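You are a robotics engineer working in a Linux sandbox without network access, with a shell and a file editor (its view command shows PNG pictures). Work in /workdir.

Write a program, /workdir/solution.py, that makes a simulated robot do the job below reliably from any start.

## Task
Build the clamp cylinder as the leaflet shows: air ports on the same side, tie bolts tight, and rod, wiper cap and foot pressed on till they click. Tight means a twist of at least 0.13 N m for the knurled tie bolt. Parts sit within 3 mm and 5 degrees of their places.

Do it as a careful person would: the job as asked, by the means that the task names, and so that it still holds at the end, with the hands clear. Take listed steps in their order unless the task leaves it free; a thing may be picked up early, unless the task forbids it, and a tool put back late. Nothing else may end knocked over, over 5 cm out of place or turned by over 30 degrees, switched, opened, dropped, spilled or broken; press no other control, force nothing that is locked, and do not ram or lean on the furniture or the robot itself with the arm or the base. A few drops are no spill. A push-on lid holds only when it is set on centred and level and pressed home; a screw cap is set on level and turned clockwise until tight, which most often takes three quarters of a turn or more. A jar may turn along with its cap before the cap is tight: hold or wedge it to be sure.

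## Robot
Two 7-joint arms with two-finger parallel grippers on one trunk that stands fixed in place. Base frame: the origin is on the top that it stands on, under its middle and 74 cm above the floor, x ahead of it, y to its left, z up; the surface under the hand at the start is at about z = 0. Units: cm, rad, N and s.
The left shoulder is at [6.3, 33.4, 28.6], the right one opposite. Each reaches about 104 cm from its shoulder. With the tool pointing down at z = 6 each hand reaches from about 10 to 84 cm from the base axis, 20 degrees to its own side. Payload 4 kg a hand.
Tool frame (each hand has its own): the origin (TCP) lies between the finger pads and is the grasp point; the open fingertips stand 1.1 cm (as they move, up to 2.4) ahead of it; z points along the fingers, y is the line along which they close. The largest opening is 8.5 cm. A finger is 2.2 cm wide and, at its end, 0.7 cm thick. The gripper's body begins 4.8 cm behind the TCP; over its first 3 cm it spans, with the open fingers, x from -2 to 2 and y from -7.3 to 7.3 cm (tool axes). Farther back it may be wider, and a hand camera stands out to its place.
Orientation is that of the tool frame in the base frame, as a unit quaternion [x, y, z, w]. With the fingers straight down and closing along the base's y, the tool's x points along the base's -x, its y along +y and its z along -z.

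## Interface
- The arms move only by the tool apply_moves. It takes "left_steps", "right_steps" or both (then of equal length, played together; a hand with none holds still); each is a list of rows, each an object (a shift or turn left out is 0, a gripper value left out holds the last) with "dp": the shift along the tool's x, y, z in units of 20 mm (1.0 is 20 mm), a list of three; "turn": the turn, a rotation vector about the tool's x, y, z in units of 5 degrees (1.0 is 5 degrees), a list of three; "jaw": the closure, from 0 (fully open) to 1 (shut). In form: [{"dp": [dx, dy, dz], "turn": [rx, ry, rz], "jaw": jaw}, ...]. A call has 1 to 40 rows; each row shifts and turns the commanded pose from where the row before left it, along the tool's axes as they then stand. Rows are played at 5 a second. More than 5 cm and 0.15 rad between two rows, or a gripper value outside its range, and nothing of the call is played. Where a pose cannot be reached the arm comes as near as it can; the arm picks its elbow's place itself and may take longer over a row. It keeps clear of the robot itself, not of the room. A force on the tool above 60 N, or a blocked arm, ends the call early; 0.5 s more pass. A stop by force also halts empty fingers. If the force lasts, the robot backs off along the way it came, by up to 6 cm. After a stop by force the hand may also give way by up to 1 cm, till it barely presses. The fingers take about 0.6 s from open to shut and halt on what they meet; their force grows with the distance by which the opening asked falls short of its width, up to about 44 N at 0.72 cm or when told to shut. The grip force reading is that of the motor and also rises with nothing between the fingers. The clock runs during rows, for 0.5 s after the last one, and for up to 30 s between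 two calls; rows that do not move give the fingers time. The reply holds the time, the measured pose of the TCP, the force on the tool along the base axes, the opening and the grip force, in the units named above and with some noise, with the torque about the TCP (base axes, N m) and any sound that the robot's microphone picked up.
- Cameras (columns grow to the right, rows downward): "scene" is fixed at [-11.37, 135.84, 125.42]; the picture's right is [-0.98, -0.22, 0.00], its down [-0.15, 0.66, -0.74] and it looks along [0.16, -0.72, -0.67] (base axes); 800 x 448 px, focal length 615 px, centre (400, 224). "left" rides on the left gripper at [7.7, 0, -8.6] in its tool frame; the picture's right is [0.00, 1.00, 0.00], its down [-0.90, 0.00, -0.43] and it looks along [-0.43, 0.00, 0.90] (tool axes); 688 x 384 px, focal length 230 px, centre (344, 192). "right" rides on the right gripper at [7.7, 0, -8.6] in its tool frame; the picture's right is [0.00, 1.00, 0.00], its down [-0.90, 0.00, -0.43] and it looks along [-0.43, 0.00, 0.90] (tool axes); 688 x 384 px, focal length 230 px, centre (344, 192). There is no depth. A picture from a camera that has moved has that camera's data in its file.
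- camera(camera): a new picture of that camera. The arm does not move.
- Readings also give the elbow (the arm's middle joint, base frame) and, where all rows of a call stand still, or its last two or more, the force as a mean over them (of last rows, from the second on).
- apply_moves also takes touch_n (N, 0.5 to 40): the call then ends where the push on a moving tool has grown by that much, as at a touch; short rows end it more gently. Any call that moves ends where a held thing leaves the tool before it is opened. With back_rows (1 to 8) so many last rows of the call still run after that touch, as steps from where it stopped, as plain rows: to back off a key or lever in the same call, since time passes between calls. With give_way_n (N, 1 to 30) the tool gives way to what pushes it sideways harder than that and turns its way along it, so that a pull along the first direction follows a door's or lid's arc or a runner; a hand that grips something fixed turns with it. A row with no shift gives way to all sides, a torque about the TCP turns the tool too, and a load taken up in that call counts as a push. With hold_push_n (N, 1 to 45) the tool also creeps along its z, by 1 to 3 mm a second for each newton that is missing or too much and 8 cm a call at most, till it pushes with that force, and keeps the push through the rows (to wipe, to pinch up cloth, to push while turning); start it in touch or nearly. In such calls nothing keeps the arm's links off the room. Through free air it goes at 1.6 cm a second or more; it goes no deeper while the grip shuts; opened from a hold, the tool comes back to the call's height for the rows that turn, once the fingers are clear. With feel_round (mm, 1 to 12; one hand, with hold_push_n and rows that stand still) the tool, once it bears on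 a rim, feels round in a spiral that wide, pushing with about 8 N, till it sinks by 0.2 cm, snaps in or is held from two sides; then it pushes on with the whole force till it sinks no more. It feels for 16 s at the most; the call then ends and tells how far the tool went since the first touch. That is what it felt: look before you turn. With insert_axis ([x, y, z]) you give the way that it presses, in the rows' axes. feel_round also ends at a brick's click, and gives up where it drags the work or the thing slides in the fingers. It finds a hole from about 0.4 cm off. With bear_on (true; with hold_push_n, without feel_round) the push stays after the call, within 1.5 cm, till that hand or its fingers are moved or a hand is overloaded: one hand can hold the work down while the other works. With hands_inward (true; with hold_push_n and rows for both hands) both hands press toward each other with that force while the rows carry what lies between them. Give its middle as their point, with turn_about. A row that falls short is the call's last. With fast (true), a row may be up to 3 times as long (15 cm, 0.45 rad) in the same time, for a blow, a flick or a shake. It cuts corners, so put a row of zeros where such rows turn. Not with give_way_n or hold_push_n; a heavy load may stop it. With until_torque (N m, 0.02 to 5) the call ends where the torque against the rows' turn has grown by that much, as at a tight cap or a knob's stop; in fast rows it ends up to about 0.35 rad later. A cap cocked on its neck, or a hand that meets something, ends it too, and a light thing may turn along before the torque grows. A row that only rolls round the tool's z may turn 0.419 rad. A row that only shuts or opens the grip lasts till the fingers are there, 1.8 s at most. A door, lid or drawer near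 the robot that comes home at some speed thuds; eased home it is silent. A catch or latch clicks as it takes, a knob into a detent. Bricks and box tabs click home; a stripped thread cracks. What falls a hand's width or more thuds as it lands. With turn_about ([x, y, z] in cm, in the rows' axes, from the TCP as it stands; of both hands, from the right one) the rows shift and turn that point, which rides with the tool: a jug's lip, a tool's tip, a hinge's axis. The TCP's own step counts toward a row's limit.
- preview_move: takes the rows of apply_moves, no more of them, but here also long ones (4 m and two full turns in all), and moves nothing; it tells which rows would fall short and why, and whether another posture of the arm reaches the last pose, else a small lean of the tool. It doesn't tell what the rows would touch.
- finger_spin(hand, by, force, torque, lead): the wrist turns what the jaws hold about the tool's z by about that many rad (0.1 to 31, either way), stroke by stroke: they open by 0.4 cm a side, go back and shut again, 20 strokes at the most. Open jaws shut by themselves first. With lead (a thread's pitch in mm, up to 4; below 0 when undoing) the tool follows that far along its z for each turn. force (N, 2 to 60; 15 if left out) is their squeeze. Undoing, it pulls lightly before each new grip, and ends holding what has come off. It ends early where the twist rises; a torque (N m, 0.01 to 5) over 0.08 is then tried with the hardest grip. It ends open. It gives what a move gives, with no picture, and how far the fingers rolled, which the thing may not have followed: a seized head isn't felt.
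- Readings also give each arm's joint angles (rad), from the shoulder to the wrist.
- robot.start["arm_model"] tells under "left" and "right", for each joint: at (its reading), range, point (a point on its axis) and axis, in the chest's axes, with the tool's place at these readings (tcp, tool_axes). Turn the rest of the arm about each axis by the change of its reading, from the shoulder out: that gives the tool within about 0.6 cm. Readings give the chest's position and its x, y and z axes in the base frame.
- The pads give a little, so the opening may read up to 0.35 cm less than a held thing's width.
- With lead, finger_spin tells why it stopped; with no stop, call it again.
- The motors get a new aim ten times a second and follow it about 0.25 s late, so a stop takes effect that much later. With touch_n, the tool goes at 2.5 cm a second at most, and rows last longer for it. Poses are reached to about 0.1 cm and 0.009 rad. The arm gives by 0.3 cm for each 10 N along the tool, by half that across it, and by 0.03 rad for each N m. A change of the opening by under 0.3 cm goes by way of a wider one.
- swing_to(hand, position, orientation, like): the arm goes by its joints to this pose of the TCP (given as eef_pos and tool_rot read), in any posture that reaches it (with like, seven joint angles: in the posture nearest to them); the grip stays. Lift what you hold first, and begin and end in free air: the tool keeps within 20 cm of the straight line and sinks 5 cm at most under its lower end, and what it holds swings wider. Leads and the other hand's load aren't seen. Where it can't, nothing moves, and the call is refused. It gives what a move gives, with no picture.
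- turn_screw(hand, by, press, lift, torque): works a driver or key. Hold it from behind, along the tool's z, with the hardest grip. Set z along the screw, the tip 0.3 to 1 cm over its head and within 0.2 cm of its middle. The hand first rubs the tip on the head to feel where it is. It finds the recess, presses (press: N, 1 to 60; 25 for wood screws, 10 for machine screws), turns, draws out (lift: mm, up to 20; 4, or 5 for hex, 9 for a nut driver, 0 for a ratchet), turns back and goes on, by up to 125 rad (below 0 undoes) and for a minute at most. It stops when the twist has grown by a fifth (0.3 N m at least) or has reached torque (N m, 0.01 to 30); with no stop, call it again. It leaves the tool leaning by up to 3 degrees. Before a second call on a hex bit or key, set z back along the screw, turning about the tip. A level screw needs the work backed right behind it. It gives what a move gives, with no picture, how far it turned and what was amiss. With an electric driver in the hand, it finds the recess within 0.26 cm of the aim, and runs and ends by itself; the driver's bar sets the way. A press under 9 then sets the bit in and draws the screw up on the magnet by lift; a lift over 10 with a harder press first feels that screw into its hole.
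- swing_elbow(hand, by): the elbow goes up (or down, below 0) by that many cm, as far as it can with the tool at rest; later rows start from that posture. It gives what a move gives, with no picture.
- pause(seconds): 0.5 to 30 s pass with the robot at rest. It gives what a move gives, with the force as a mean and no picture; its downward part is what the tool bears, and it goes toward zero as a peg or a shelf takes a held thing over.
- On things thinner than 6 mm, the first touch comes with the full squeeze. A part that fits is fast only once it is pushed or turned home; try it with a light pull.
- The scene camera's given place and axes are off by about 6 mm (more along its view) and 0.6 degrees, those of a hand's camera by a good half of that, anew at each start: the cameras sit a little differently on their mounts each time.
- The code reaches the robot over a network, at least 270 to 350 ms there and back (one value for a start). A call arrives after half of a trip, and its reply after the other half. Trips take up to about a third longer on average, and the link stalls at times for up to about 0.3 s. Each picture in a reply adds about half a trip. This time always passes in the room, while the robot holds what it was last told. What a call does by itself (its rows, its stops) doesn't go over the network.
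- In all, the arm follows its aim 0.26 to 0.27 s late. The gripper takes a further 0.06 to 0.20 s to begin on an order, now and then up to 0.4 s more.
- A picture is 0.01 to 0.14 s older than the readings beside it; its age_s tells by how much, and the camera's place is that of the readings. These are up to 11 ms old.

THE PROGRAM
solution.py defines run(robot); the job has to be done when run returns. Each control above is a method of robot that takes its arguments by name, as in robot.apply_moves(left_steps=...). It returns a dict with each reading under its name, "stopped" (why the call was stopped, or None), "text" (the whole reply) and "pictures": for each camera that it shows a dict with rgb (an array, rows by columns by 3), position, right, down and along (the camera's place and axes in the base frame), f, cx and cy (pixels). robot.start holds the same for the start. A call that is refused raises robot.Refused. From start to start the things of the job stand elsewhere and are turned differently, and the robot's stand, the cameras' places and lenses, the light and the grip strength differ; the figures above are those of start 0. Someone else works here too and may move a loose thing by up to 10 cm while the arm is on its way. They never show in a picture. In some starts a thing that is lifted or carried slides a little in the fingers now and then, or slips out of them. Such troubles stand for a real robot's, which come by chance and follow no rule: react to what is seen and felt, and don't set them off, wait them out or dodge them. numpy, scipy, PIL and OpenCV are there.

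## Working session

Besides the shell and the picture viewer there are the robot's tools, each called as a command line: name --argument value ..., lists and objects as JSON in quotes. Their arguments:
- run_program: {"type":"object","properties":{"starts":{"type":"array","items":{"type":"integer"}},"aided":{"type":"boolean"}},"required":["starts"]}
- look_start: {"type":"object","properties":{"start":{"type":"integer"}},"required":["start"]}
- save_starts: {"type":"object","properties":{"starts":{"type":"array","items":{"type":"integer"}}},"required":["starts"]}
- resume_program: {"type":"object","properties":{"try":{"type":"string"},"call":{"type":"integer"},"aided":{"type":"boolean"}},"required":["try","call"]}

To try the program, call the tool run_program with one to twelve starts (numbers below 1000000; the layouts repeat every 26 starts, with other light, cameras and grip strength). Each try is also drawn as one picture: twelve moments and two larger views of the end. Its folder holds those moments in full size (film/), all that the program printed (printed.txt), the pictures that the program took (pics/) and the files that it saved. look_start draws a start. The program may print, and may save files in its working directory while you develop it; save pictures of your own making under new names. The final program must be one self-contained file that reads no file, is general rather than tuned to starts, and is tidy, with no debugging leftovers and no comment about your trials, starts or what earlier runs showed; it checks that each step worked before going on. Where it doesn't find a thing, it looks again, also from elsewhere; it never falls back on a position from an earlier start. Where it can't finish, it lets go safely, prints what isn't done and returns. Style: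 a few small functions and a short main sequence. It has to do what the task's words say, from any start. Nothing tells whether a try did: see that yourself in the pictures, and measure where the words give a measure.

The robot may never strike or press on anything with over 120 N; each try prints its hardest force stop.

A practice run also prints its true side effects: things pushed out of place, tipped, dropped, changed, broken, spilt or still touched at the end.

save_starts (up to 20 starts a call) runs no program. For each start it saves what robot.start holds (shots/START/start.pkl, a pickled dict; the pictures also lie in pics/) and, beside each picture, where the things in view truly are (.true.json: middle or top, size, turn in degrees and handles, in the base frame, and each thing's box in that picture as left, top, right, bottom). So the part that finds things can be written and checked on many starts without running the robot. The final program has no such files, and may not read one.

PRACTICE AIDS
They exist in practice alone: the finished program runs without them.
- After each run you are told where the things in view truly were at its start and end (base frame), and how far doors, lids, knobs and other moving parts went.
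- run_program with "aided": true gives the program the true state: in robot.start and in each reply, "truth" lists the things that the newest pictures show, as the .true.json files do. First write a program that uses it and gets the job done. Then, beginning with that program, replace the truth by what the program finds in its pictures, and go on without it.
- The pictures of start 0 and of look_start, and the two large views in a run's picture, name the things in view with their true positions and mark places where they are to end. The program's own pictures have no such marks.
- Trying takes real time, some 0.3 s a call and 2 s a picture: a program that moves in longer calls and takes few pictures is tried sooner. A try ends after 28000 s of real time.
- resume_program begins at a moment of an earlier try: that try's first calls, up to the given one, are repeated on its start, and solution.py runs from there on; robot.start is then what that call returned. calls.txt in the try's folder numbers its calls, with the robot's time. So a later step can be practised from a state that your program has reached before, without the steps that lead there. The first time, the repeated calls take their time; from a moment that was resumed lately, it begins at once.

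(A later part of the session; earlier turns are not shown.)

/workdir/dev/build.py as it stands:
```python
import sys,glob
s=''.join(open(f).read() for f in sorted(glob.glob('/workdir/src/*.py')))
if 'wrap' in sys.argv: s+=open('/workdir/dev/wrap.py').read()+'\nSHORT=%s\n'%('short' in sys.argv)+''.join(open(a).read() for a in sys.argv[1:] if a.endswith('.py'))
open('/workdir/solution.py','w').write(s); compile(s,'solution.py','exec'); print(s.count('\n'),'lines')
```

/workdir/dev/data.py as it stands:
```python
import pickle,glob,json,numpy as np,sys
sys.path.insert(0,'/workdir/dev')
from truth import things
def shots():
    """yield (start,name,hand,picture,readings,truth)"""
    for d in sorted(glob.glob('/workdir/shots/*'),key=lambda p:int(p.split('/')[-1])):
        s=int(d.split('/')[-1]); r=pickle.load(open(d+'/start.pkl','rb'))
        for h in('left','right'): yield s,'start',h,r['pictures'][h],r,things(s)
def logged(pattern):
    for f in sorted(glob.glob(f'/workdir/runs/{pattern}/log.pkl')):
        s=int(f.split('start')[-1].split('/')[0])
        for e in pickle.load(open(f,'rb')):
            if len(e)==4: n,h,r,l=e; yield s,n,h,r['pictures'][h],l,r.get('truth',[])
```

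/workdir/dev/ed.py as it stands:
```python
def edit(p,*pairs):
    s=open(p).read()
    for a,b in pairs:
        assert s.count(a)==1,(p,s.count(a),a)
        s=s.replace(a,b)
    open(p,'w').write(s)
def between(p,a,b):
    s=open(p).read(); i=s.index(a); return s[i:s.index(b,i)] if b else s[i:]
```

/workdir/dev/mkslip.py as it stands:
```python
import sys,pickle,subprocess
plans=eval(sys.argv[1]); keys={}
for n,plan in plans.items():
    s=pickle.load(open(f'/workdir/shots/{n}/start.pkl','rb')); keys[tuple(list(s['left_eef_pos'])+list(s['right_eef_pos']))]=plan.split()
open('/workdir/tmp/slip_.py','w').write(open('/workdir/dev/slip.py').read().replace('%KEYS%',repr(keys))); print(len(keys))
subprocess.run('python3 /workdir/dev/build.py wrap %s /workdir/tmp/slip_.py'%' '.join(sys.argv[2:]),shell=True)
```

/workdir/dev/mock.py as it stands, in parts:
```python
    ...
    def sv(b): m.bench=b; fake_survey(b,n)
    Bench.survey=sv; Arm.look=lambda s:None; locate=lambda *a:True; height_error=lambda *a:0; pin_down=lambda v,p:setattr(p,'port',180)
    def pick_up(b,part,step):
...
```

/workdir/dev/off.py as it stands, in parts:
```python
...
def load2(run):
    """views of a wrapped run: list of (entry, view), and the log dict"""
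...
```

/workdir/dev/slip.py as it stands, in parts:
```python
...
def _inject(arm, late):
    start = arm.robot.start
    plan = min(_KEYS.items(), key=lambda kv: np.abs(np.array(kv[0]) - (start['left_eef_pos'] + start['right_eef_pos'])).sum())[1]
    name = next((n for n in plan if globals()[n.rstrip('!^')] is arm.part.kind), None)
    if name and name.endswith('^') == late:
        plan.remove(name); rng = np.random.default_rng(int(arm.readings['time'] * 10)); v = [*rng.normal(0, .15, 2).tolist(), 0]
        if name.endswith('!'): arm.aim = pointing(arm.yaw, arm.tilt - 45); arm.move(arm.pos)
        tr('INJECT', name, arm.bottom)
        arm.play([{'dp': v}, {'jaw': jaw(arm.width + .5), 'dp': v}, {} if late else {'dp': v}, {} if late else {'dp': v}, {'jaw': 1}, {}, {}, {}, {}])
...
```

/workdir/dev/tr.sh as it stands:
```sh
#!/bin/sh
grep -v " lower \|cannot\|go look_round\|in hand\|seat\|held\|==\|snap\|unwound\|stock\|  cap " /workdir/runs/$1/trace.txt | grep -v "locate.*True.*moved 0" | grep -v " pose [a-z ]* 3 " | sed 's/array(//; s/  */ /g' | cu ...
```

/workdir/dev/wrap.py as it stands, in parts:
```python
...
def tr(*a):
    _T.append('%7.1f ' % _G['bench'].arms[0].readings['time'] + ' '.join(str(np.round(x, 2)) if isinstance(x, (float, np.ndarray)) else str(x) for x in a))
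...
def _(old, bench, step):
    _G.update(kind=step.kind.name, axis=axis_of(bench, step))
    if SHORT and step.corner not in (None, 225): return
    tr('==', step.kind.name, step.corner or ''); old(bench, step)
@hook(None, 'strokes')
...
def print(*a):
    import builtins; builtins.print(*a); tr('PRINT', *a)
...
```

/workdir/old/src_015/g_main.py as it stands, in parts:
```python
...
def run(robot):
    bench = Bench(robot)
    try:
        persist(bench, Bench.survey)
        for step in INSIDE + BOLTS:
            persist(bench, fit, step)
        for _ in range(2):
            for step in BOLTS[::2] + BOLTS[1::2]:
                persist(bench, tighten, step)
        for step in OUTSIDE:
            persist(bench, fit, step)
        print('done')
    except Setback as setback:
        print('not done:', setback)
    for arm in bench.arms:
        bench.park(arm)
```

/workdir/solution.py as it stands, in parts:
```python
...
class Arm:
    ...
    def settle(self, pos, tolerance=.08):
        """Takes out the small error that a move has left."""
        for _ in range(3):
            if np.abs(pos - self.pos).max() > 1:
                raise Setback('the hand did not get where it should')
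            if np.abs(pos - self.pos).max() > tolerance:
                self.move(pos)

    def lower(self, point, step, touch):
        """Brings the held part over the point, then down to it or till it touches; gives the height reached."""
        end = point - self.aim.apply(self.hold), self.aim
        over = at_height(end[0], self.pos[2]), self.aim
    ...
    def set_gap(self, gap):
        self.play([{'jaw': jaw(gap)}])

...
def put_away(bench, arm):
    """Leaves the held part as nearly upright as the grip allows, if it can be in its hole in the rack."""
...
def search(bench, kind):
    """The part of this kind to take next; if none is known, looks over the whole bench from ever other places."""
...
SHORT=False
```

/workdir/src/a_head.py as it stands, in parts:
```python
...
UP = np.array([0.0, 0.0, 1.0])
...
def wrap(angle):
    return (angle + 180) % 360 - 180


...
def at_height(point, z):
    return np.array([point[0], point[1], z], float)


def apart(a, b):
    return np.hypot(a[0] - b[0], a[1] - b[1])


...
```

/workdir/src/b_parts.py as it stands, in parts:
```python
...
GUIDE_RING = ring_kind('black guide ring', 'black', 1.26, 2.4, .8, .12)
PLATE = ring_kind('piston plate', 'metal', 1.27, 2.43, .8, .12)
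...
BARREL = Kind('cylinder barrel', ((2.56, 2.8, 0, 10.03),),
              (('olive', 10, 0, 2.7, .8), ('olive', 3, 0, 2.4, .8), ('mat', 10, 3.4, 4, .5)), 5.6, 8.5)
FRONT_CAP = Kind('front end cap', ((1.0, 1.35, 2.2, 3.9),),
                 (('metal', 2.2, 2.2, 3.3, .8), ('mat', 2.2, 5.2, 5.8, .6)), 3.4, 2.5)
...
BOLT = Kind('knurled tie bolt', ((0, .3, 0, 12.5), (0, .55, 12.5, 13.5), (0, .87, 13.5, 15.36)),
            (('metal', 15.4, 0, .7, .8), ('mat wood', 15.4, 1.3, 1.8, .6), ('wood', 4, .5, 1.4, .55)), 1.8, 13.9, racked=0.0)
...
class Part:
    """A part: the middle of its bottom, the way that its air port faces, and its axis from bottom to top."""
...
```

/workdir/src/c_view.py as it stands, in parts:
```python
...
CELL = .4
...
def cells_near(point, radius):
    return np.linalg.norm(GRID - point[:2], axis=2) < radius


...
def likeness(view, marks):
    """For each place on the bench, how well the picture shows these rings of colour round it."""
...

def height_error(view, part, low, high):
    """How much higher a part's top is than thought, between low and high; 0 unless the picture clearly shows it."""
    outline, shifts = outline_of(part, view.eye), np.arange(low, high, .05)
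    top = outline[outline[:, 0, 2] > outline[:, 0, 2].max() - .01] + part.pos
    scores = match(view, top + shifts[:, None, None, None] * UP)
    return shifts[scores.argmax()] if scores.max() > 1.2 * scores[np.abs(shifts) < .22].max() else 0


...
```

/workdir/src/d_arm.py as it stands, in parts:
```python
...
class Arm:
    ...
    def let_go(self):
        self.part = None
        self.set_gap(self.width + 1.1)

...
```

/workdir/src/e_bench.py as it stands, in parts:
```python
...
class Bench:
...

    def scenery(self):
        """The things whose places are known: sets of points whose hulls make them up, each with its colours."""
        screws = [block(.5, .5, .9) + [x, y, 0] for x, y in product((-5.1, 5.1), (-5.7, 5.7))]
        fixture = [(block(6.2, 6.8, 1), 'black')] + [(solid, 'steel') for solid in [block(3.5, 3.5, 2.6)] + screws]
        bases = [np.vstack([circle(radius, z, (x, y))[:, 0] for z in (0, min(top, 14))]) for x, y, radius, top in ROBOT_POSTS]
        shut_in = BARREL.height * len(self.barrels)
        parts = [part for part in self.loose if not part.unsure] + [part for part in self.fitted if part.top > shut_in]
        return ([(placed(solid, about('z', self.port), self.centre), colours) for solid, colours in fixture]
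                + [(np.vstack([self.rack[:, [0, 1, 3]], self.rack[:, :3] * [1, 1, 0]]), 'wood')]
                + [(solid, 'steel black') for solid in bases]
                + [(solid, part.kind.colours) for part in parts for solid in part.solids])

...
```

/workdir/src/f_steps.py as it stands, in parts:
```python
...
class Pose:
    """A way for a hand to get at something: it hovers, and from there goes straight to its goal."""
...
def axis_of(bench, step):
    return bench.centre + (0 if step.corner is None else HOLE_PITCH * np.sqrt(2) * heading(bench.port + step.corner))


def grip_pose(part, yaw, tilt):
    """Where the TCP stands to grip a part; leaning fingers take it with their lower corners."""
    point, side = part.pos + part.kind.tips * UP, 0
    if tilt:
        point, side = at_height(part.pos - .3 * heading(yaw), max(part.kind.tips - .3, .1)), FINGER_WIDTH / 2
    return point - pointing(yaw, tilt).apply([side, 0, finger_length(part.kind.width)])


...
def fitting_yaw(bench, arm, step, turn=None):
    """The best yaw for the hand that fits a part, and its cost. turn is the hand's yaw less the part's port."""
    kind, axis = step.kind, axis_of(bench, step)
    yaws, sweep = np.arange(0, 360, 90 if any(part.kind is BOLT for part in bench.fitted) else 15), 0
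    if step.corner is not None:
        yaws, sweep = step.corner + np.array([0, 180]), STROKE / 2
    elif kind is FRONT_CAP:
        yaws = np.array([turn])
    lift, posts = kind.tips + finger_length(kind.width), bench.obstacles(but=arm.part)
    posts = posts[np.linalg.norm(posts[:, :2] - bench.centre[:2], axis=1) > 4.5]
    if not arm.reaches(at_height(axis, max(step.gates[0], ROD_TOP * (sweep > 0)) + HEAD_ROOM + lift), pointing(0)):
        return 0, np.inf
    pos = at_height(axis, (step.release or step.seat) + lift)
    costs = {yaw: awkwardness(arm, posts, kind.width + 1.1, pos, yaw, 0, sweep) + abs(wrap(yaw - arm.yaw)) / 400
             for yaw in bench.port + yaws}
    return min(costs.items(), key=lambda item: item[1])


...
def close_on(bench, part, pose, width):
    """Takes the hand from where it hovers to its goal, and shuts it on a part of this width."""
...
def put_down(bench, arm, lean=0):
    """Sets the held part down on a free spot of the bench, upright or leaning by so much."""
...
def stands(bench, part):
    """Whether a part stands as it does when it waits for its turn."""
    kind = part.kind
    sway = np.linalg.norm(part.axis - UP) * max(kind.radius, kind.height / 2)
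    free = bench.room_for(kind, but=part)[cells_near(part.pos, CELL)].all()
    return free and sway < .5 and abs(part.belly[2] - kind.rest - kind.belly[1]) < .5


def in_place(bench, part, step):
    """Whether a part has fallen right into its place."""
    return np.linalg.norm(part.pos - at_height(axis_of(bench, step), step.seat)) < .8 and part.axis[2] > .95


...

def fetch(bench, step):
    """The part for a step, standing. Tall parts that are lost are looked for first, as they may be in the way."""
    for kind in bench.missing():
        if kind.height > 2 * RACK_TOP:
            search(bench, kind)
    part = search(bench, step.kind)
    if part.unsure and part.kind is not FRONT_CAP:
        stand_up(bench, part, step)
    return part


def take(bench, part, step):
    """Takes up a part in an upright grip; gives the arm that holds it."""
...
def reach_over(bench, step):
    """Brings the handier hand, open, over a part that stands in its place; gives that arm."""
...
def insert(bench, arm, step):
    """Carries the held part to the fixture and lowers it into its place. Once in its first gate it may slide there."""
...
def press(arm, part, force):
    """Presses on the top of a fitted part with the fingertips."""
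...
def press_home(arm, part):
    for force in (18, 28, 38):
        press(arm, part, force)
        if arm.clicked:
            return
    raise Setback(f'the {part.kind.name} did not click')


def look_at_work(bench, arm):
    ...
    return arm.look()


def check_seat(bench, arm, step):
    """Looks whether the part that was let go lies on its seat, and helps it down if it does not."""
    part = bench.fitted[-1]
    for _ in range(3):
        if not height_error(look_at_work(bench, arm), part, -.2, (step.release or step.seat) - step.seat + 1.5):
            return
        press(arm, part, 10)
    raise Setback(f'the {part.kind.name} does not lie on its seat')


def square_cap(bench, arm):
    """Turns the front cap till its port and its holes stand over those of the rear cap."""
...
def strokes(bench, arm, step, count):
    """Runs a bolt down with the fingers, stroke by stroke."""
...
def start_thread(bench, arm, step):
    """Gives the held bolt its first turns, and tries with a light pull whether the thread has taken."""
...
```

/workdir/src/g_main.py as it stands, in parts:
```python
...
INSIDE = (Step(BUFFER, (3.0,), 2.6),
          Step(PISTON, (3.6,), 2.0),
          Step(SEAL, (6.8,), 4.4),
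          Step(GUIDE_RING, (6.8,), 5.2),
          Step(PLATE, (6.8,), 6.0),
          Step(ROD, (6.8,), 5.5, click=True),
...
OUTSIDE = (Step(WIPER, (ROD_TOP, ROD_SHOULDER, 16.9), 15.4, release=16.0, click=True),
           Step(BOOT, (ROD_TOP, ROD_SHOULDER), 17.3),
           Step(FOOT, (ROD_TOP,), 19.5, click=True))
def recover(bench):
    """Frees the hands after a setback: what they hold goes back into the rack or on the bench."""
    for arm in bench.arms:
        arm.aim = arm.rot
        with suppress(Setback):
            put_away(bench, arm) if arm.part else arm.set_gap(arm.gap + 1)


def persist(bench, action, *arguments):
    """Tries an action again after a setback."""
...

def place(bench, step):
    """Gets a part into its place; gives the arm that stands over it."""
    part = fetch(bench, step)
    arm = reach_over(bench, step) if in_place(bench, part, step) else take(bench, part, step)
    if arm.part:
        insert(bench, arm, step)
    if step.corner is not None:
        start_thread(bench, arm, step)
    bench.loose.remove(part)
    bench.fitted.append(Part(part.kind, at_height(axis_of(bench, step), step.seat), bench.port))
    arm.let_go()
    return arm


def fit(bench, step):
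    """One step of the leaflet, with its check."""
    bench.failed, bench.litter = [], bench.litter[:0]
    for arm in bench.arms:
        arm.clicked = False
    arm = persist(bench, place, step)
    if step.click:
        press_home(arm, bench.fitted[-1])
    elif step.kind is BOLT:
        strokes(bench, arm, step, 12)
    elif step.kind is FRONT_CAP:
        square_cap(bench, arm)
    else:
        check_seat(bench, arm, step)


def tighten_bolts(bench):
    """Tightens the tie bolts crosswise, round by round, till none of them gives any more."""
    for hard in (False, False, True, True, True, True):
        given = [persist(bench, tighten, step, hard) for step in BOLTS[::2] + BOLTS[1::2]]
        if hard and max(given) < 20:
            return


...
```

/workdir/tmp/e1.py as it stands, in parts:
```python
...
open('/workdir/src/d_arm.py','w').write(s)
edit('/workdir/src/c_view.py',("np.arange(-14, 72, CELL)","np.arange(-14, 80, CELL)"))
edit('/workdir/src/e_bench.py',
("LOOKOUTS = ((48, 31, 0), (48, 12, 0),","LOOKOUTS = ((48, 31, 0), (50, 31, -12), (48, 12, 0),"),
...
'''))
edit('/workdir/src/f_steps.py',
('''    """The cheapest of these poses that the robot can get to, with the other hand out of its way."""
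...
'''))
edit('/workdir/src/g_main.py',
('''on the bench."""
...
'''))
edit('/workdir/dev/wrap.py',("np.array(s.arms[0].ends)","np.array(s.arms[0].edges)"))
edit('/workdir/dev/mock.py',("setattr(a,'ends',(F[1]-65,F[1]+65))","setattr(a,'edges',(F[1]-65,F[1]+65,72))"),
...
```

```bash
cd /workdir && sed -n '/== piston rod/,/== cylinder barrel/p' runs/024_start26/trace.txt | sed 's/  */ /g' | cut -c1-130 | head -30; python3 - <<'EOF'
exec(open('dev/off.py').read())
L,d=load2('024_start26')
for i,e in enumerate(L):
    if 800<e['time']<1000:
        T=[t for t in e['truth'] if t['name']=='piston plate']
        print(i,e['tag'],round(e['time']),e['kind'][-6:],T and (T[0]['centre'],T[0]['tilt']))
EOF
cat tmp/v1.py
```

```text
 886.8 == piston rod 
 891.5 locate piston rod left -250 0 True [ 36.96 -10.19 2.6 ] moved 0.3 TRUE d=[ 0.04 -0.11] z=[2.6, 17.9] yaw=-90.0 tilt=0
 900.3 held left gap 1.37 21.6 hold [-0.09 -0. 14.22]
 903.4 in hand -240 z 8.44 err 0 TRUE d=[ 0.07 -0.11] z=[8.4, 23.7] yaw=-79.0 tilt=0
 905.7 lower 7.2 -> 6.98 aim [0. 0.] at [0.03 0.15] F [-0.9, 0.4, -1.4] 
 908.2 lower 6.1 -> 6.16 aim [0. 0.] at [-0.13 0.04] F [0.8, -0.2, -2.2] 
 910.5 play left 6 {'touch_n': 5} [31.04 9.92 19.68] -240.4 gap 1.37 21.5 F [-0.4, -0.2, -3.2] Mz -0.01 snap stopped in row 6 (lef
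 910.5 lower 5.2 -> 5.46 aim [0. 0.] at [ 0. -0.11] F [-0.4, -0.2, -3.2] STOP
 919.0 == yellow buffer 
 923.8 locate yellow buffer left -190 10 True [28.18 36.56 0. ] moved 0.2 TRUE d=[-0.08 0.04] z=[0.0, 1.0] yaw=-99.0 tilt=0
 932.1 held left gap 3.62 22.0 hold [0.78 0. 2.44]
 947.0 lower -0.6 -> -0.02 aim [-11.59 -12.63] at [-11.53 -12.64] F [-0.4, 0.3, 0.7] STOP
 953.1 locate yellow buffer left -250 0 True [19.44 -2.63 0. ] moved 0.0 TRUE d=[-0.04 0.03] z=[0.0, 1.0] yaw=-160.0 tilt=0
 961.1 held left gap 3.61 21.6 hold [-0.05 0. 2.71]
 964.7 in hand -240 z 22.14 err 0 TRUE d=[-0.01 0.07] z=[22.1, 23.1] yaw=-150.0 tilt=0
 967.1 lower 21.1 -> 21.09 aim [0. 0.] at [-0.02 -0.05] F [0.3, -0.5, 0.3] 
 970.0 lower 20.0 -> 19.95 aim [0. 0.] at [ 0.01 -0. ] F [0.3, 0.2, -0.6] 
 973.3 lower 18.6 -> 18.56 aim [0. 0.] at [0. 0.02] F [0.2, 0.7, 0.9] 
 977.6 lower 14.3 -> 14.42 aim [0. 0.] at [-0.01 0.01] F [0.0, 0.5, 0.3] 
 980.5 seat -240 z 7.3 err 0 TRUE d=[ 0.1 -0. ] z=[7.3, 8.3] yaw=-151.0 tilt=0
 980.5 == cylinder barrel 
58 look_round 806  plate ([24.6, 1.2, 0.8], 10)
59 look_round 823  plate ([24.6, 1.2, 0.8], 10)
60 look_round 841  plate ([24.6, 1.2, 0.8], 10)
61 look_round 846  plate ([24.6, 1.2, 0.8], 10)
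62 approach 865  plate ([24.6, 1.2, 0.8], 10)
63 insert 877  plate ([31.1, 9.7, 9.1], 10)
64 look_at_work 887  plate ([31.1, 9.8, 6.9], 14)
65 approach 892 on rod ([31.1, 9.8, 6.9], 14)
66 insert 903 on rod ([31.1, 9.8, 6.9], 14)
67 approach 924 buffer ([31.0, 10.0, 6.4], 0)
68 approach 953 buffer ([31.0, 10.0, 6.4], 0)
69 insert 965 buffer ([31.0, 10.0, 6.4], 0)
70 look_at_work 980 buffer ([31.0, 10.0, 6.4], 0)
71 approach 986 barrel ([31.0, 10.0, 6.4], 0)
import sys; sys.path.insert(0,'/workdir/dev')
from off import *
def crop(v,c,size,px=380):
    c=np.array(c,float); u=v.project(c); w=size*v.focal/np.linalg.norm(c-v.eye); k=2*w/px
    return cv2.warpAffine(v.rgb,np.float32([[k,0,u[0]-w],[0,k,u[1]-w]]),(px,px),flags=cv2.WARP_INVERSE_MAP|cv2.INTER_CUBIC).clip(0,255).astype(np.uint8)[...,::-1].copy()
if __name__=='__main__':
    ims=[]
    for run,t0,c,size,idx in (('022_start114',953,(29.3,-22.1,.6),14,(0,3,4,5)),('022_start117',969,(24.8,.4,8),14,(0,1,2,-1)),('022_start115',346,(11.3,34.5,.4),12,(0,3,4,5))):
        L,d=load2(run); E=[e for e in L if e['time']>t0]
        for i in idx:
            e=E[i]; print(run,i,e['tag'],e['time'],e['side'],e['pos'].round()); ims.append(crop(e['view'],c,size))
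    sheet(ims,4,'tmp/a.png')
```

```bash
cd /workdir && cat > tmp/t5.py <<'EOF'
exec(open('dev/off.py').read())
import os
res={}
for run in sorted(os.listdir('runs')):
    if run<'018' or not os.path.exists(f'runs/{run}/log2.pkl'): continue
    try: L,d=load2(run)
    except AssertionError: continue
    for e in L:
        if e['tag']!='look_at_work': continue
        for kinds,st in (((GUIDE_RING,PLATE),INSIDE[4]),((BARREL,FRONT_CAP),INSIDE[8])):
            if e['kind'] in [k.name for k in kinds]:
                v=e['view']; c,z,*ring=st.kind.marks[0]
                s=likeness(v,[(c,st.seat+z+.2,*ring)])[cells_near(d['centre'],CELL)].max()
                s2=likeness(v,[('steel glare',st.seat+z+.2,*ring)])[cells_near(d['centre'],CELL)].max()
                res.setdefault(e['kind'],[]).append((round(float(s),2),round(float(s2),2)))
                if e['kind']==FRONT_CAP.name: res.setdefault('h',[]).append((round(float(height_error(v,Part(FRONT_CAP,at_height(d['centre'],12.2),d['port']),-.2,1.5)),2),0))
for k,v in res.items(): print(k,sorted(a for a,b in v),'\n    ',sorted(b for a,b in v))
EOF
python3 tmp/t5.py
```

```text
black guide ring [0.02, 0.04, 0.04, 0.04, 0.05, 0.05, 0.05, 0.05, 0.05, 0.05, 0.06, 0.06, 0.07, 0.07, 0.08, 0.09, 0.1, 0.13, 0.13, 0.15, 0.15] 
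     [0.16, 0.65, 0.67, 0.78, 0.8, 0.83, 0.88, 0.89, 0.91, 0.93, 0.94, 0.96, 0.99, 1.02, 1.04, 1.05, 1.06, 1.06, 1.06, 1.1, 1.1]
piston plate [0.87, 1.1, 1.1, 1.1, 1.1, 1.1, 1.1, 1.1, 1.1, 1.1, 1.1, 1.1, 1.1, 1.1, 1.1, 1.1, 1.1, 1.1] 
     [0.99, 1.1, 1.1, 1.1, 1.1, 1.1, 1.1, 1.1, 1.1, 1.1, 1.1, 1.1, 1.1, 1.1, 1.1, 1.1, 1.1, 1.1]
cylinder barrel [0.13, 0.13, 0.13, 0.13, 0.15, 0.17, 0.17, 0.18, 0.18, 0.18, 0.2, 0.2, 0.2, 0.2, 0.21, 0.21] 
     [0.37, 0.39, 0.4, 0.43, 0.5, 0.5, 0.51, 0.52, 0.53, 0.53, 0.56, 0.57, 0.59, 0.63, 0.64, 0.65]
front end cap [1.04, 1.1, 1.1, 1.1, 1.1, 1.1, 1.1, 1.1, 1.1, 1.1, 1.1, 1.1, 1.1, 1.1, 1.1, 1.1, 1.1, 1.1] 
     [1.1, 1.1, 1.1, 1.1, 1.1, 1.1, 1.1, 1.1, 1.1, 1.1, 1.1, 1.1, 1.1, 1.1, 1.1, 1.1, 1.1, 1.1]
h [0.0, 0.0, 0.0, 0.0, 0.0, 0.0, 0.0, 0.0, 0.0, 0.0, 0.0, 0.0, 0.0, 0.0, 0.0, 0.0, 0.0, 0.0] 
     [0, 0, 0, 0, 0, 0, 0, 0, 0, 0, 0, 0, 0, 0, 0, 0, 0, 0]
```

```bash
cd /workdir && cat > tmp/t5.py <<'EOF'
exec(open('dev/off.py').read())
import os
res={}
S=[s for s in INSIDE+OUTSIDE if not s.click]
for run in sorted(os.listdir('runs')):
    if run<'018' or not os.path.exists(f'runs/{run}/log2.pkl'): continue
    try: L,d=load2(run)
    except AssertionError: continue
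    E=[e for e in L if e['tag']=='look_at_work']; j=0; prev=None
    for e in E:
        while S[j].kind.name!=e['kind']: j+=1; last=prev
        st=S[j]; c,z,*ring=st.kind.marks[0]
        f=lambda v:round(float(likeness(v,[(c,st.seat+z+.1,*ring)])[cells_near(d['centre'],CELL)].max()),2)
        r=res.setdefault((j,st.kind.name),([],[])); r[0].append(f(e['view']))
        if j: r[1].append(f(last['view']))
        prev=e
for k,(a,b) in res.items(): print(k,len(a),'present',sorted(a)[:4],'absent',sorted(b)[-3:])
EOF
python3 tmp/t5.py
```

```text
(0, 'yellow buffer') 22 present [1.09, 1.1, 1.1, 1.1] absent []
(1, 'piston') 21 present [1.04, 1.04, 1.08, 1.09] absent [0.58, 0.6, 0.61]
(2, 'blue piston seal') 21 present [0.87, 0.9, 0.91, 0.92] absent [0.0, 0.0, 0.0]
(3, 'black guide ring') 21 present [1.1, 1.1, 1.1, 1.1] absent [0.21, 0.21, 0.26]
(4, 'piston plate') 18 present [0.87, 1.1, 1.1, 1.1] absent [0.14, 0.14, 0.15]
(5, 'yellow buffer') 16 present [0.85, 0.87, 0.87, 0.88] absent [0.0, 0.0, 0.0]
(6, 'cylinder barrel') 16 present [0.89, 0.89, 0.89, 0.9] absent [0.21, 0.22, 0.22]
(7, 'front end cap') 18 present [1.05, 1.1, 1.1, 1.1] absent [0.2, 0.21, 0.22]
(8, 'bronze bush') 15 present [0.81, 0.9, 0.91, 0.98] absent [0.09, 0.09, 0.16]
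(9, 'dust boot') 11 present [0.75, 0.75, 0.79, 0.79] absent [0.07, 0.07, 0.15]
```

```bash
cd /workdir && python3 - <<'EOF'
import sys; sys.path.insert(0,'dev')
from ed import *
edit('src/c_view.py',
('def height_error(','''def is_seen(view, part):
    """Whether the picture has the colours of a part where its top should be."""
    colours, z, *ring = part.kind.marks[0]
    return likeness(view, [(colours, part.pos[2] + z + .1, *ring)])[cells_near(part.pos, CELL)].max() > .5


def height_error('''))
edit('src/f_steps.py',
("    elif kind is FRONT_CAP:\n        yaws = np.array([turn])","    elif kind is FRONT_CAP and turn is not None:\n        yaws = np.array([turn])"),
("max(kind.radius, kind.height / 2)","max(1.6 * kind.radius, kind.height / 2)"),
("""    return np.linalg.norm(part.pos - at_height(axis_of(bench, step), step.seat)) < .8 and part.axis[2] > .95
""","""    slack = .8 if step.release or step.click or step.corner else .35
    return np.linalg.norm(part.pos - seated(bench, step).pos) < slack and part.axis[2] > .95
"""),
('def grip_pose(','''def seated(bench, step):
    """The part of a step as it stands when it is fitted."""
    return Part(step.kind, at_height(axis_of(bench, step), step.seat), bench.port)


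def grip_pose('''),
('def fetch(','''def look_on_work(bench, part, step):
    """Looks from near whether a flat steel part has dropped onto the work. The front cap is taken off again."""
    arm, caught = reach_over(bench, step), seated(bench, step)
    if is_seen(look_at_work(bench, arm), caught):
        part.pos, part.axis, part.unsure = caught.pos, UP, False
        if part.kind is FRONT_CAP:
            close_on(bench, part, Pose(arm, arm.yaw, 0, grip_pose(part, arm.yaw, 0), arm.pos, 0), part.kind.width)
            put_down(bench, arm)


def fetch('''),
("""    if part.unsure and part.kind is not FRONT_CAP:
        stand_up""","""    if part.unsure and part.kind in (PLATE, FRONT_CAP) and apart(part.pos, bench.centre) < 4:
        look_on_work(bench, part, step)
    if part.unsure and part.kind is not FRONT_CAP:
        stand_up"""),
("""        if not height_error(look_at_work(bench, arm), part, -.2, (step.release or step.seat) - step.seat + 1.5):
            return
        press(arm, part, 10)
""","""        view = look_at_work(bench, arm)
        if height_error(view, part, -.2, (step.release or step.seat) - step.seat + 1.5):
            press(arm, part, 10)
        elif is_seen(view, part):
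            return
"""))
edit('src/g_main.py',
(between('src/g_main.py','def place(','def tighten_bolts'),'''def finish(bench, arm, step):
    """Lets go of a part in its place, brings it home and checks it."""
    arm.let_go()
    if step.click:
        press_home(arm, bench.fitted[-1])
    elif step.kind is BOLT:
        strokes(bench, arm, step, 12)
    else:
        check_seat(bench, arm, step)
    if step.kind is FRONT_CAP:
        square_cap(bench, arm)


def fit(bench, step):
    """One step of the leaflet."""
    part = fetch(bench, step)
    arm = reach_over(bench, step) if in_place(bench, part, step) else take(bench, part, step)
    if arm.part:
        insert(bench, arm, step)
    if step.kind is BOLT:
        start_thread(bench, arm, step)
    bench.loose.remove(part)
    bench.fitted.append(seated(bench, step))
    try:
        finish(bench, arm, step)
    except Setback:
        bench.loose.append(replace(bench.fitted.pop(), unsure=True))
        raise
    bench.start_afresh()


'''),
("            fit(bench, step)\n","            persist(bench, fit, step)\n"))
edit('src/e_bench.py',
('    def scenery(self):','''    def start_afresh(self):
        """Forgets what counted only for the step that is done."""
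        self.failed, self.litter = [], self.litter[:0]
        for arm in self.arms:
            arm.clicked = False

    def scenery(self):'''))
edit('dev/wrap.py',("    tr('==', step.kind.name, step.corner or ''); old(bench, step)","    if _G.get('step') is not step: tr('==', step.kind.name, step.corner or '')\n    _G['step'] = step; old(bench, step)"))
EOF
sed -n '/^def persist/,$p' src/g_main.py
```

```text
def persist(bench, action, *arguments):
    """Tries an action again after a setback."""
    for tries_left in range(5, -1, -1):
        try:
            return action(bench, *arguments)
        except Setback as setback:
            print(setback)
            recover(bench)
            if not tries_left or any(arm.part for arm in bench.arms):
                raise


def finish(bench, arm, step):
    """Lets go of a part in its place, brings it home and checks it."""
    arm.let_go()
    if step.click:
        press_home(arm, bench.fitted[-1])
    elif step.kind is BOLT:
        strokes(bench, arm, step, 12)
    else:
        check_seat(bench, arm, step)
    if step.kind is FRONT_CAP:
        square_cap(bench, arm)


def fit(bench, step):
    """One step of the leaflet."""
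    part = fetch(bench, step)
    arm = reach_over(bench, step) if in_place(bench, part, step) else take(bench, part, step)
    if arm.part:
        insert(bench, arm, step)
    if step.kind is BOLT:
        start_thread(bench, arm, step)
    bench.loose.remove(part)
    bench.fitted.append(seated(bench, step))
    try:
        finish(bench, arm, step)
    except Setback:
        bench.loose.append(replace(bench.fitted.pop(), unsure=True))
        raise
    bench.start_afresh()


def tighten_bolts(bench):
    """Tightens the tie bolts crosswise, round by round, till none of them gives any more."""
    for hard in (False, False, True, True, True, True):
        given = [persist(bench, tighten, step, hard) for step in BOLTS[::2] + BOLTS[1::2]]
        if hard and max(given) < 20:
            return


def run(robot):
    bench, steps = Bench(robot), INSIDE + BOLTS + OUTSIDE
    undone = ['fit the ' + step.kind.name for step in steps]
    undone.insert(len(INSIDE + BOLTS), 'tighten the tie bolts')
    try:
        persist(bench, Bench.survey)
        for step in steps:
            persist(bench, fit, step)
            undone.pop(0)
            if step is BOLTS[-1]:
                tighten_bolts(bench)
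                undone.pop(0)
        print('done')
    except Failure as failure:
        print(f'stopped, as {failure}; not done:', ', '.join(dict.fromkeys(undone)))
    for arm in bench.arms:
        with suppress(Setback):
            bench.park(arm)
```

```bash
cd /workdir && python3 - <<'EOF'
import sys; sys.path.insert(0,'dev')
from ed import *
edit('src/g_main.py',("""    arm.let_go()
    if step.click:""","""    arm.let_go()
    if step.kind is FRONT_CAP:
        square_cap(bench, arm)
    if step.click:"""),
("""        check_seat(bench, arm, step)
    if step.kind is FRONT_CAP:
        square_cap(bench, arm)
""","""        check_seat(bench, arm, step)
"""))
edit('src/f_steps.py',(between('src/f_steps.py','def look_on_work','def fetch('),'''def look_on_work(bench, part, step):
    """Looks from near whether a flat steel part has dropped onto the work, and if so centres it or takes it off."""
    arm, caught = reach_over(bench, step), seated(bench, step)
    if is_seen(look_at_work(bench, arm), caught):
        part.pos, part.axis = caught.pos, UP
        close_on(bench, part, Pose(arm, arm.yaw, 0, grip_pose(part, arm.yaw, 0), arm.pos, 0), part.kind.width)
        if part.kind is FRONT_CAP:
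            put_down(bench, arm)
        else:
            arm.let_go()
        part.unsure = False


'''))
edit('dev/slip.py',("rng.normal(0, .15, 2)","rng.normal(0, .08 if late else .15, 2)"))
EOF
sed -i 's/height_error=lambda \*a:0;/height_error=lambda *a:0; is_seen=lambda *a:True;/' dev/mock.py; timeout 300 python3 dev/mock.py 5 2>&1 | tail -5 | cut -c1-300
python3 dev/mkslip.py "{5:'PLATE^ FRONT_CAP^ WIPER^',11:'BUFFER^ FRONT_CAP^ BOOT^'}" short
```

```text
done
5 1445 cpu 13 pist:L(113.5) rod:R(5.0) cap:L/37(14.5) bush:L(2.3) bolt:R(1.5) bolt:R(1.5) 0 22
1892 lines
2
```

run_program --starts '[5,11]' --aided true

```text
start 5: the program ran to its end; ended at 1099 s after 599 calls; force stops 0; side effects: none; picture: runs/025_start5/film.png
truly, at the start (base frame, cm): yellow buffer middle [19.9, -9.0, 0.5], turned -106.0 degrees; yellow buffer middle [20.6, 0.8, 0.5], turned -40.0 degrees; piston middle [37.0, -3.5, 4.8], turned -90.0 degrees; blue piston seal middle [26.9, 26.2, 0.4], turned 86.0 degrees; black guide ring middle [40.2, 36.1, 0.4], turned -52.0 degrees; piston plate middle [14.0, 20.7, 0.4], turned -133.0 degrees; cylinder barrel middle [38.5, 22.3, 5.0], turned -72.0 degrees; front end cap middle [49.3, 36.0, 2.0], turned -170.0 degrees; bronze bush middle [42.8, 4.0, 1.6], turned 101.0 degrees; dust boot middle [14.7, 5.9, 1.0], turned -113.0 degrees; piston rod middle [37.0, -10.3, 10.2], turned -90.0 degrees; red wiper cap middle [18.8, -25.4, 1.0], turned 159.0 degrees; clamp foot middle [29.5, -18.6, 1.4], turned -51.0 degrees; knurled tie bolt middle [37.0, -15.5, 7.7], turned -90.0 degrees; knurled tie bolt middle [37.0, -20.3, 7.7], turned -90.0 degrees; knurled tie bolt middle [37.0, -25.1, 7.7], turned -90.0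 degrees
truly, at the end (base frame, cm): cylinder barrel middle [31.0, 10.0, 7.6], turned 47.0 degrees; front end cap middle [30.3, 10.1, 14.2], turned -90.0 degrees; bronze bush middle [30.9, 10.0, 15.3], turned 101.0 degrees; dust boot middle [14.7, 5.9, 1.0], turned -113.0 degrees; piston rod middle [31.0, 10.0, 13.1], turned -90.0 degrees; red wiper cap middle [18.8, -25.4, 1.0], turned 159.0 degrees; clamp foot middle [29.5, -18.6, 1.4], turned -51.0 degrees; knurled tie bolt middle [33.8, 12.8, 9.9], turned 140.0 degrees; knurled tie bolt middle [37.0, -20.3, 7.7], turned -90.0 degrees; knurled tie bolt middle [37.0, -25.1, 7.7], turned -90.0 degrees; knurled tie bolt middle [37.0, -29.9, 7.7], turned -90.0 degrees; rear end cap middle [30.4, 10.0, 1.9], turned -90.0 degrees; leaflet middle [57.9, 6.6, 13.3], turned -92.0 degrees
the piston plate slipped out of the fingers
the cylinder barrel slipped out of the fingers
the cylinder barrel slipped out of the fingers
the front end cap slipped out of the fingers
the front end cap slipped out of the fingers
Traceback (most recent call last):
  File "solution.py", line 1849, in run
    try: _run(robot)
         ~~~~^^^^^^^
  File "solution.py", line 1725, in run
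    tighten_bolts(bench)
    ~~~~~~~~~~~~~^^^^^^^
  File "solution.py", line 1711, in tighten_bolts
    if hard and max(given) < 20:
                ~~~^^^^^^^
TypeError: '>' not supported between instances of 'NoneType' and 'NoneType'

start 11: the program ran to its end; ended at 874 s after 494 calls; force stops 0; side effects: none; picture: runs/025_start11/film.png
truly, at the start (base frame, cm): yellow buffer middle [24.3, -2.1, 0.5], turned 27.0 degrees; yellow buffer middle [19.4, 14.1, 0.5], turned 179.0 degrees; piston middle [37.0, -3.5, 4.8], turned -90.0 degrees; blue piston seal middle [38.3, 50.9, 0.4], turned -103.0 degrees; black guide ring middle [12.5, 20.8, 0.4], turned 174.0 degrees; piston plate middle [19.3, 35.6, 0.4], turned -174.0 degrees; cylinder barrel middle [31.5, 25.9, 5.0], turned 60.0 degrees; front end cap middle [9.2, 43.7, 2.0], turned 180.0 degrees; bronze bush middle [17.5, 3.7, 1.6], turned -11.0 degrees; dust boot middle [11.9, -16.4, 1.0], turned -33.0 degrees; piston rod middle [37.0, -10.3, 10.2], turned -90.0 degrees; red wiper cap middle [4.8, -16.2, 1.0], turned 158.0 degrees; clamp foot middle [34.3, -40.2, 1.4], turned -131.0 degrees; knurled tie bolt middle [37.0, -15.5, 7.7], turned -90.0 degrees; knurled tie bolt middle [37.0, -20.3, 7.7], turned -90.0 degrees; knurled tie bolt middle [37.0, -25.1, 7.7], turned -90.0 degrees
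truly, at the end (base frame, cm): cylinder barrel middle [30.9, 9.9, 7.6], turned 62.0 degrees; front end cap middle [30.3, 10.0, 14.2], turned -90.0 degrees; bronze bush middle [31.0, 10.0, 15.3], turned 0.0 degrees; dust boot middle [11.9, -16.4, 1.0], turned -33.0 degrees; piston rod middle [31.0, 9.9, 13.1], turned -101.0 degrees; red wiper cap middle [4.8, -16.2, 1.0], turned 158.0 degrees; clamp foot middle [34.3, -40.2, 1.4], turned -131.0 degrees; knurled tie bolt middle [33.8, 12.8, 9.9], turned 169.0 degrees; knurled tie bolt middle [37.0, -20.3, 7.7], turned -90.0 degrees; knurled tie bolt middle [37.0, -25.1, 7.7], turned -90.0 degrees; knurled tie bolt middle [37.0, -29.9, 7.7], turned -90.0 degrees; rear end cap middle [30.4, 10.0, 1.9], turned -90.0 degrees; leaflet middle [57.1, -0.7, 13.3], turned -86.0 degrees
the yellow buffer slipped out of the fingers
the front end cap slipped out of the fingers
Traceback (most recent call last):
  File "solution.py", line 1849, in run
    try: _run(robot)
         ~~~~^^^^^^^
  File "solution.py", line 1725, in run
    tighten_bolts(bench)
    ~~~~~~~~~~~~~^^^^^^^
  File "solution.py", line 1711, in tighten_bolts
    if hard and max(given) < 20:
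                ~~~^^^^^^^
TypeError: '>' not supported between instances of 'NoneType' and 'NoneType'
```

```bash
cd /workdir; grep -n "if SHORT: return" dev/wrap.py; for r in 025_start5 025_start11; do echo "--- $r"; dev/tr.sh $r 140 | grep -v "File\|\^\^\|^ *[a-z]"| head -40; done; echo; sed -n '/== front end cap/,/== bronze/p' runs/025_start5/trace.txt | sed 's/  */ /g' | cut -c1-130 | head -50
```

```text
105:        if SHORT: return
--- 025_start5
 370.9 INJECT PLATE^ [30.95 9.77 8.24]
 375.7 PRINT the piston plate slipped out of the fingers
 492.8 TRAVEL FAILED left [31.1 9.97 32.72] 524.99 0 at [38.57 22.39 16.57] -140 [0.403, 0.272, 0.113, 2.056, -0.042, 0.815, -0.96]
 492.8 PRINT the cylinder barrel slipped out of the fingers
 558.3 pose cylinder barrel 6 [32.08 30.38 2.76] tilt 90.0 az -51 TRUE ([0.02, 0.02, 0.04]), 90) cpu 12
 577.4 go stand_up left 129 35 [32.47 29.91 3.63] cost 3.1 
 601.3 play left 1 {} [32.61 45.73 12.48] -75.2 gap 6.63 0.2 F [0.0, 0.2, 0.2] Mz -0.01 thud, thud 
 601.3 TRAVEL FAILED left [32.58 45.66 7.63] 285 -54.98 at [32.61 45.73 12.48] -75 [1.051, 1.002, 1.079, 2.21, 0.082, 0.719, -1.972]
 601.3 PRINT the cylinder barrel slipped out of the fingers
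 607.7 elbow room left 51 swung 22 [ 27. 41. 11. 125. 45. 59. -162.]
 665.1 pose cylinder barrel 6 [36.72 32.37 2.77] tilt 89.9 az -100 TRUE ([-0.02, 0.03, 0.03]), 90) cpu 15
 689.9 go stand_up left -100 35 [36.82 32.97 3.64] cost 3.4 
 710.3 go put_down left 285 -55 [38.02 48.19 5.66] cost 4.1 
 770.7 pose cylinder barrel 6 [37.94 49.05 5.02] tilt 0.1 az 88 TRUE ([ 0.06, 0.05, -0.02]), 0) cpu 11
 855.4 INJECT FRONT_CAP^ [31.08 9.9 22.13]
 859.8 PRINT the front end cap slipped out of the fingers
 891.9 go put_down left 210 0 [31.41 47.9 4.86] cost 2.6 
 918.5 TRAVEL FAILED left [31.01 9.99 27.07] -211.89 0 at [31.51 47.83 10.9 ] -150 [-0.197, 0.323, 0.412, 2.288, -0.234, 0.567, 0.264]
 918.5 PRINT the front end cap slipped out of the fingers
 928.6 locate front end cap left -70 0 True [32.92 47.39 0. ] moved 1.5 246.2 TRUE d=[-0.22 -0.49] z=[0.0, 3.9] yaw=-24.0 tilt=0
 1099.2 PRINT Traceback (most recent call last):
TypeError: '>' not supported between instances of 'NoneType' and 'NoneType'

--- 025_start11
 202.8 INJECT BUFFER^ [30.98 10.02 4.57]
 207.1 PRINT the yellow buffer slipped out of the fingers
 292.8 pose yellow buffer 6 [30.93 9.99 3.02] tilt 0.3 az 18 TRUE ([-0.03, 0.01, 0.08]), 0) cpu 8
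 448.0 go put_down left 190 25 [34.86 38.44 2.53] cost 2.5 
 627.8 go put_down left 145 31 [41.17 36.45 4.8 ] cost 3.7 
 664.5 INJECT FRONT_CAP^ [31.07 9.97 22.18]
 668.8 play left 1 {} [30.77 10.34 27.02] 79.3 gap 4.54 0.1 F [0.2, -0.8, 0.7] Mz 0.02 thud 
 668.8 PRINT the front end cap slipped out of the fingers
 699.0 go put_down left 185 0 [41.17 36.45 4.85] cost 2.1 
 874.3 PRINT Traceback (most recent call last):
TypeError: '>' not supported between instances of 'NoneType' and 'NoneType'


 820.7 == front end cap 
 829.2 locate front end cap left -100 0 True [49.39 35.45 0. ] moved 0.3 100.0 TRUE d=[-0.09 0.55] z=[0.0, 3.9] yaw=-170.0 tilt=0
 837.3 locate front end cap left -200 0 True [49.4 35.45 0. ] moved 0.0 100.0 TRUE d=[-0.1 0.55] z=[0.0, 3.9] yaw=-170.0 tilt=0
 848.6 held left gap 2.76 44.3 hold [0. 0. 4.87]
 855.4 INJECT FRONT_CAP^ [31.08 9.9 22.13]
 859.8 PRINT the front end cap slipped out of the fingers
 891.9 go put_down left 210 0 [31.41 47.9 4.86] cost 2.6 
 895.5 lower -0.6 -> -0.0 aim [ 0.44 37.92] at [ 0.53 37.82] F [0.3, 0.5, -1.6] STOP
 903.2 locate front end cap left -150 0 True [31.54 47.87 0. ] moved 0.0 241.4 TRUE d=[-0.24 -0.57] z=[0.0, 3.9] yaw=-28.0 tilt=0
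 914.3 held left gap 3.38 0.9 hold [-0.02 -0. 4.87]
 918.5 TRAVEL FAILED left [31.01 9.99 27.07] -211.89 0 at [31.51 47.83 10.9 ] -150 [-0.197, 0.323, 0.412, 2.288, -0.234, 0.567, 0.
 918.5 PRINT the front end cap slipped out of the fingers
 928.6 locate front end cap left -70 0 True [32.92 47.39 0. ] moved 1.5 246.2 TRUE d=[-0.22 -0.49] z=[0.0, 3.9] yaw=-24.0 tilt=0
 936.4 locate front end cap left -140 0 True [32.95 47.42 0. ] moved 0.0 246.1 TRUE d=[-0.25 -0.52] z=[0.0, 3.9] yaw=-24.0 tilt=0
 947.4 held left gap 3.38 44.0 hold [-0.11 0. 4.83]
 953.2 in hand -206 z 22.09 err 0 TRUE d=[-0.5 -0.08] z=[22.1, 26.0] yaw=-90.0 tilt=0
 955.4 lower 21.1 -> 21.13 aim [0. 0.] at [-0.05 -0.07] F [0.4, -0.4, -2.2] 
 958.3 lower 20.0 -> 20.09 aim [0. 0.] at [ 0.13 -0.07] F [0.5, -0.4, -1.8] 
 959.8 lower 19.7 -> 19.56 aim [0. 0.] at [-0.04 0.06] F [-0.5, -0.2, -1.8] 
 962.5 lower 18.6 -> 18.7 aim [0. 0.] at [-0.01 -0.07] F [0.1, -0.3, -2.0] 
 966.2 lower 13.0 -> 12.88 aim [0. 0.] at [0.08 0.18] F [-0.7, -0.4, -2.4] 
 968.9 lower 12.0 -> 12.22 aim [0. 0.] at [-0. -0.06] F [-0.4, 0.1, -2.6] STOP
 970.7 lower 11.9 -> 12.23 aim [0. 0.] at [-0.09 -0.02] F [0.3, 0.4, -1.7] STOP
 973.5 cap 179.9 TRUE d=[-0.58 -0.04] z=[12.2, 16.1] yaw=-90.0 tilt=0
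 975.5 seat -206 z 12.2 err 0 TRUE d=[-0.6 -0.1] z=[12.2, 16.1] yaw=-90.0 tilt=0
 975.5 == bronze bush 
```

```bash
cd /workdir && python3 - <<'EOF'
import sys; sys.path.insert(0,'dev')
from ed import *
edit('dev/wrap.py',("        if SHORT: return\n","        if SHORT: return 0\n"))
edit('src/g_main.py',("""        arm.aim = arm.rot
        with suppress(Setback):
            put_away(bench, arm) if arm.part else arm.set_gap(arm.gap + 1)
""","""        for _ in range(3):
            arm.aim = arm.rot
            with suppress(Setback):
                if arm.part:
                    put_away(bench, arm)
                else:
                    arm.set_gap(arm.gap + 1)
                break
"""))
EOF
cp -r src old/src_026; python3 dev/build.py; python3 - <<'EOF'
import ast,re,collections
s=open('/workdir/solution.py').read(); t=ast.parse(s)
used=collections.Counter(n.id for n in ast.walk(t) if isinstance(n,ast.Name) and isinstance(n.ctx,ast.Load))+collections.Counter(n.attr for n in ast.walk(t) if isinstance(n,ast.Attribute) and isinstance(n.ctx,ast.Load))
defs=[n.name for n in ast.walk(t) if isinstance(n,(ast.FunctionDef,ast.ClassDef))]+[x.id for n in t.body if isinstance(n,ast.Assign) for g in n.targets for x in ast.walk(g) if isinstance(x,ast.Name)]+[a.asname or a.name for n in t.body if isinstance(n,(ast.Import,ast.ImportFrom)) for a in n.names]
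print('unused',[d for d in defs if not used[d]]); print('dups',[d for d,c in collections.Counter(n.name for n in t.body if isinstance(n,ast.FunctionDef)).items() if c>1])
print('longest line',max(map(len,s.split('\n'))),'longest fn',sorted(((n.end_lineno-n.lineno,n.name) for n in ast.walk(t) if isinstance(n,ast.FunctionDef)))[-3:])
print([l for l in s.split('\n') if re.search(r'truth|open\(|pickle|debug|TODO|earlier|\brun \d|start \d',l)])
EOF
timeout 300 python3 dev/mock.py 13 2>&1 | tail -2 | cut -c1-200
```

```text
1737 lines
unused ['__init__', '__init__', '__init__']
dups []
longest line 134 longest fn [(18, 'fit_edges'), (19, 'play'), (23, 'route')]
[]
done
13 1488 cpu 25 pist:R(108.1) ring:L/9 rod:R(2.4) buff:L/9 cap:L/31 bolt:R(1.5) bolt:R(1.5) foot:R/25 0 16
```

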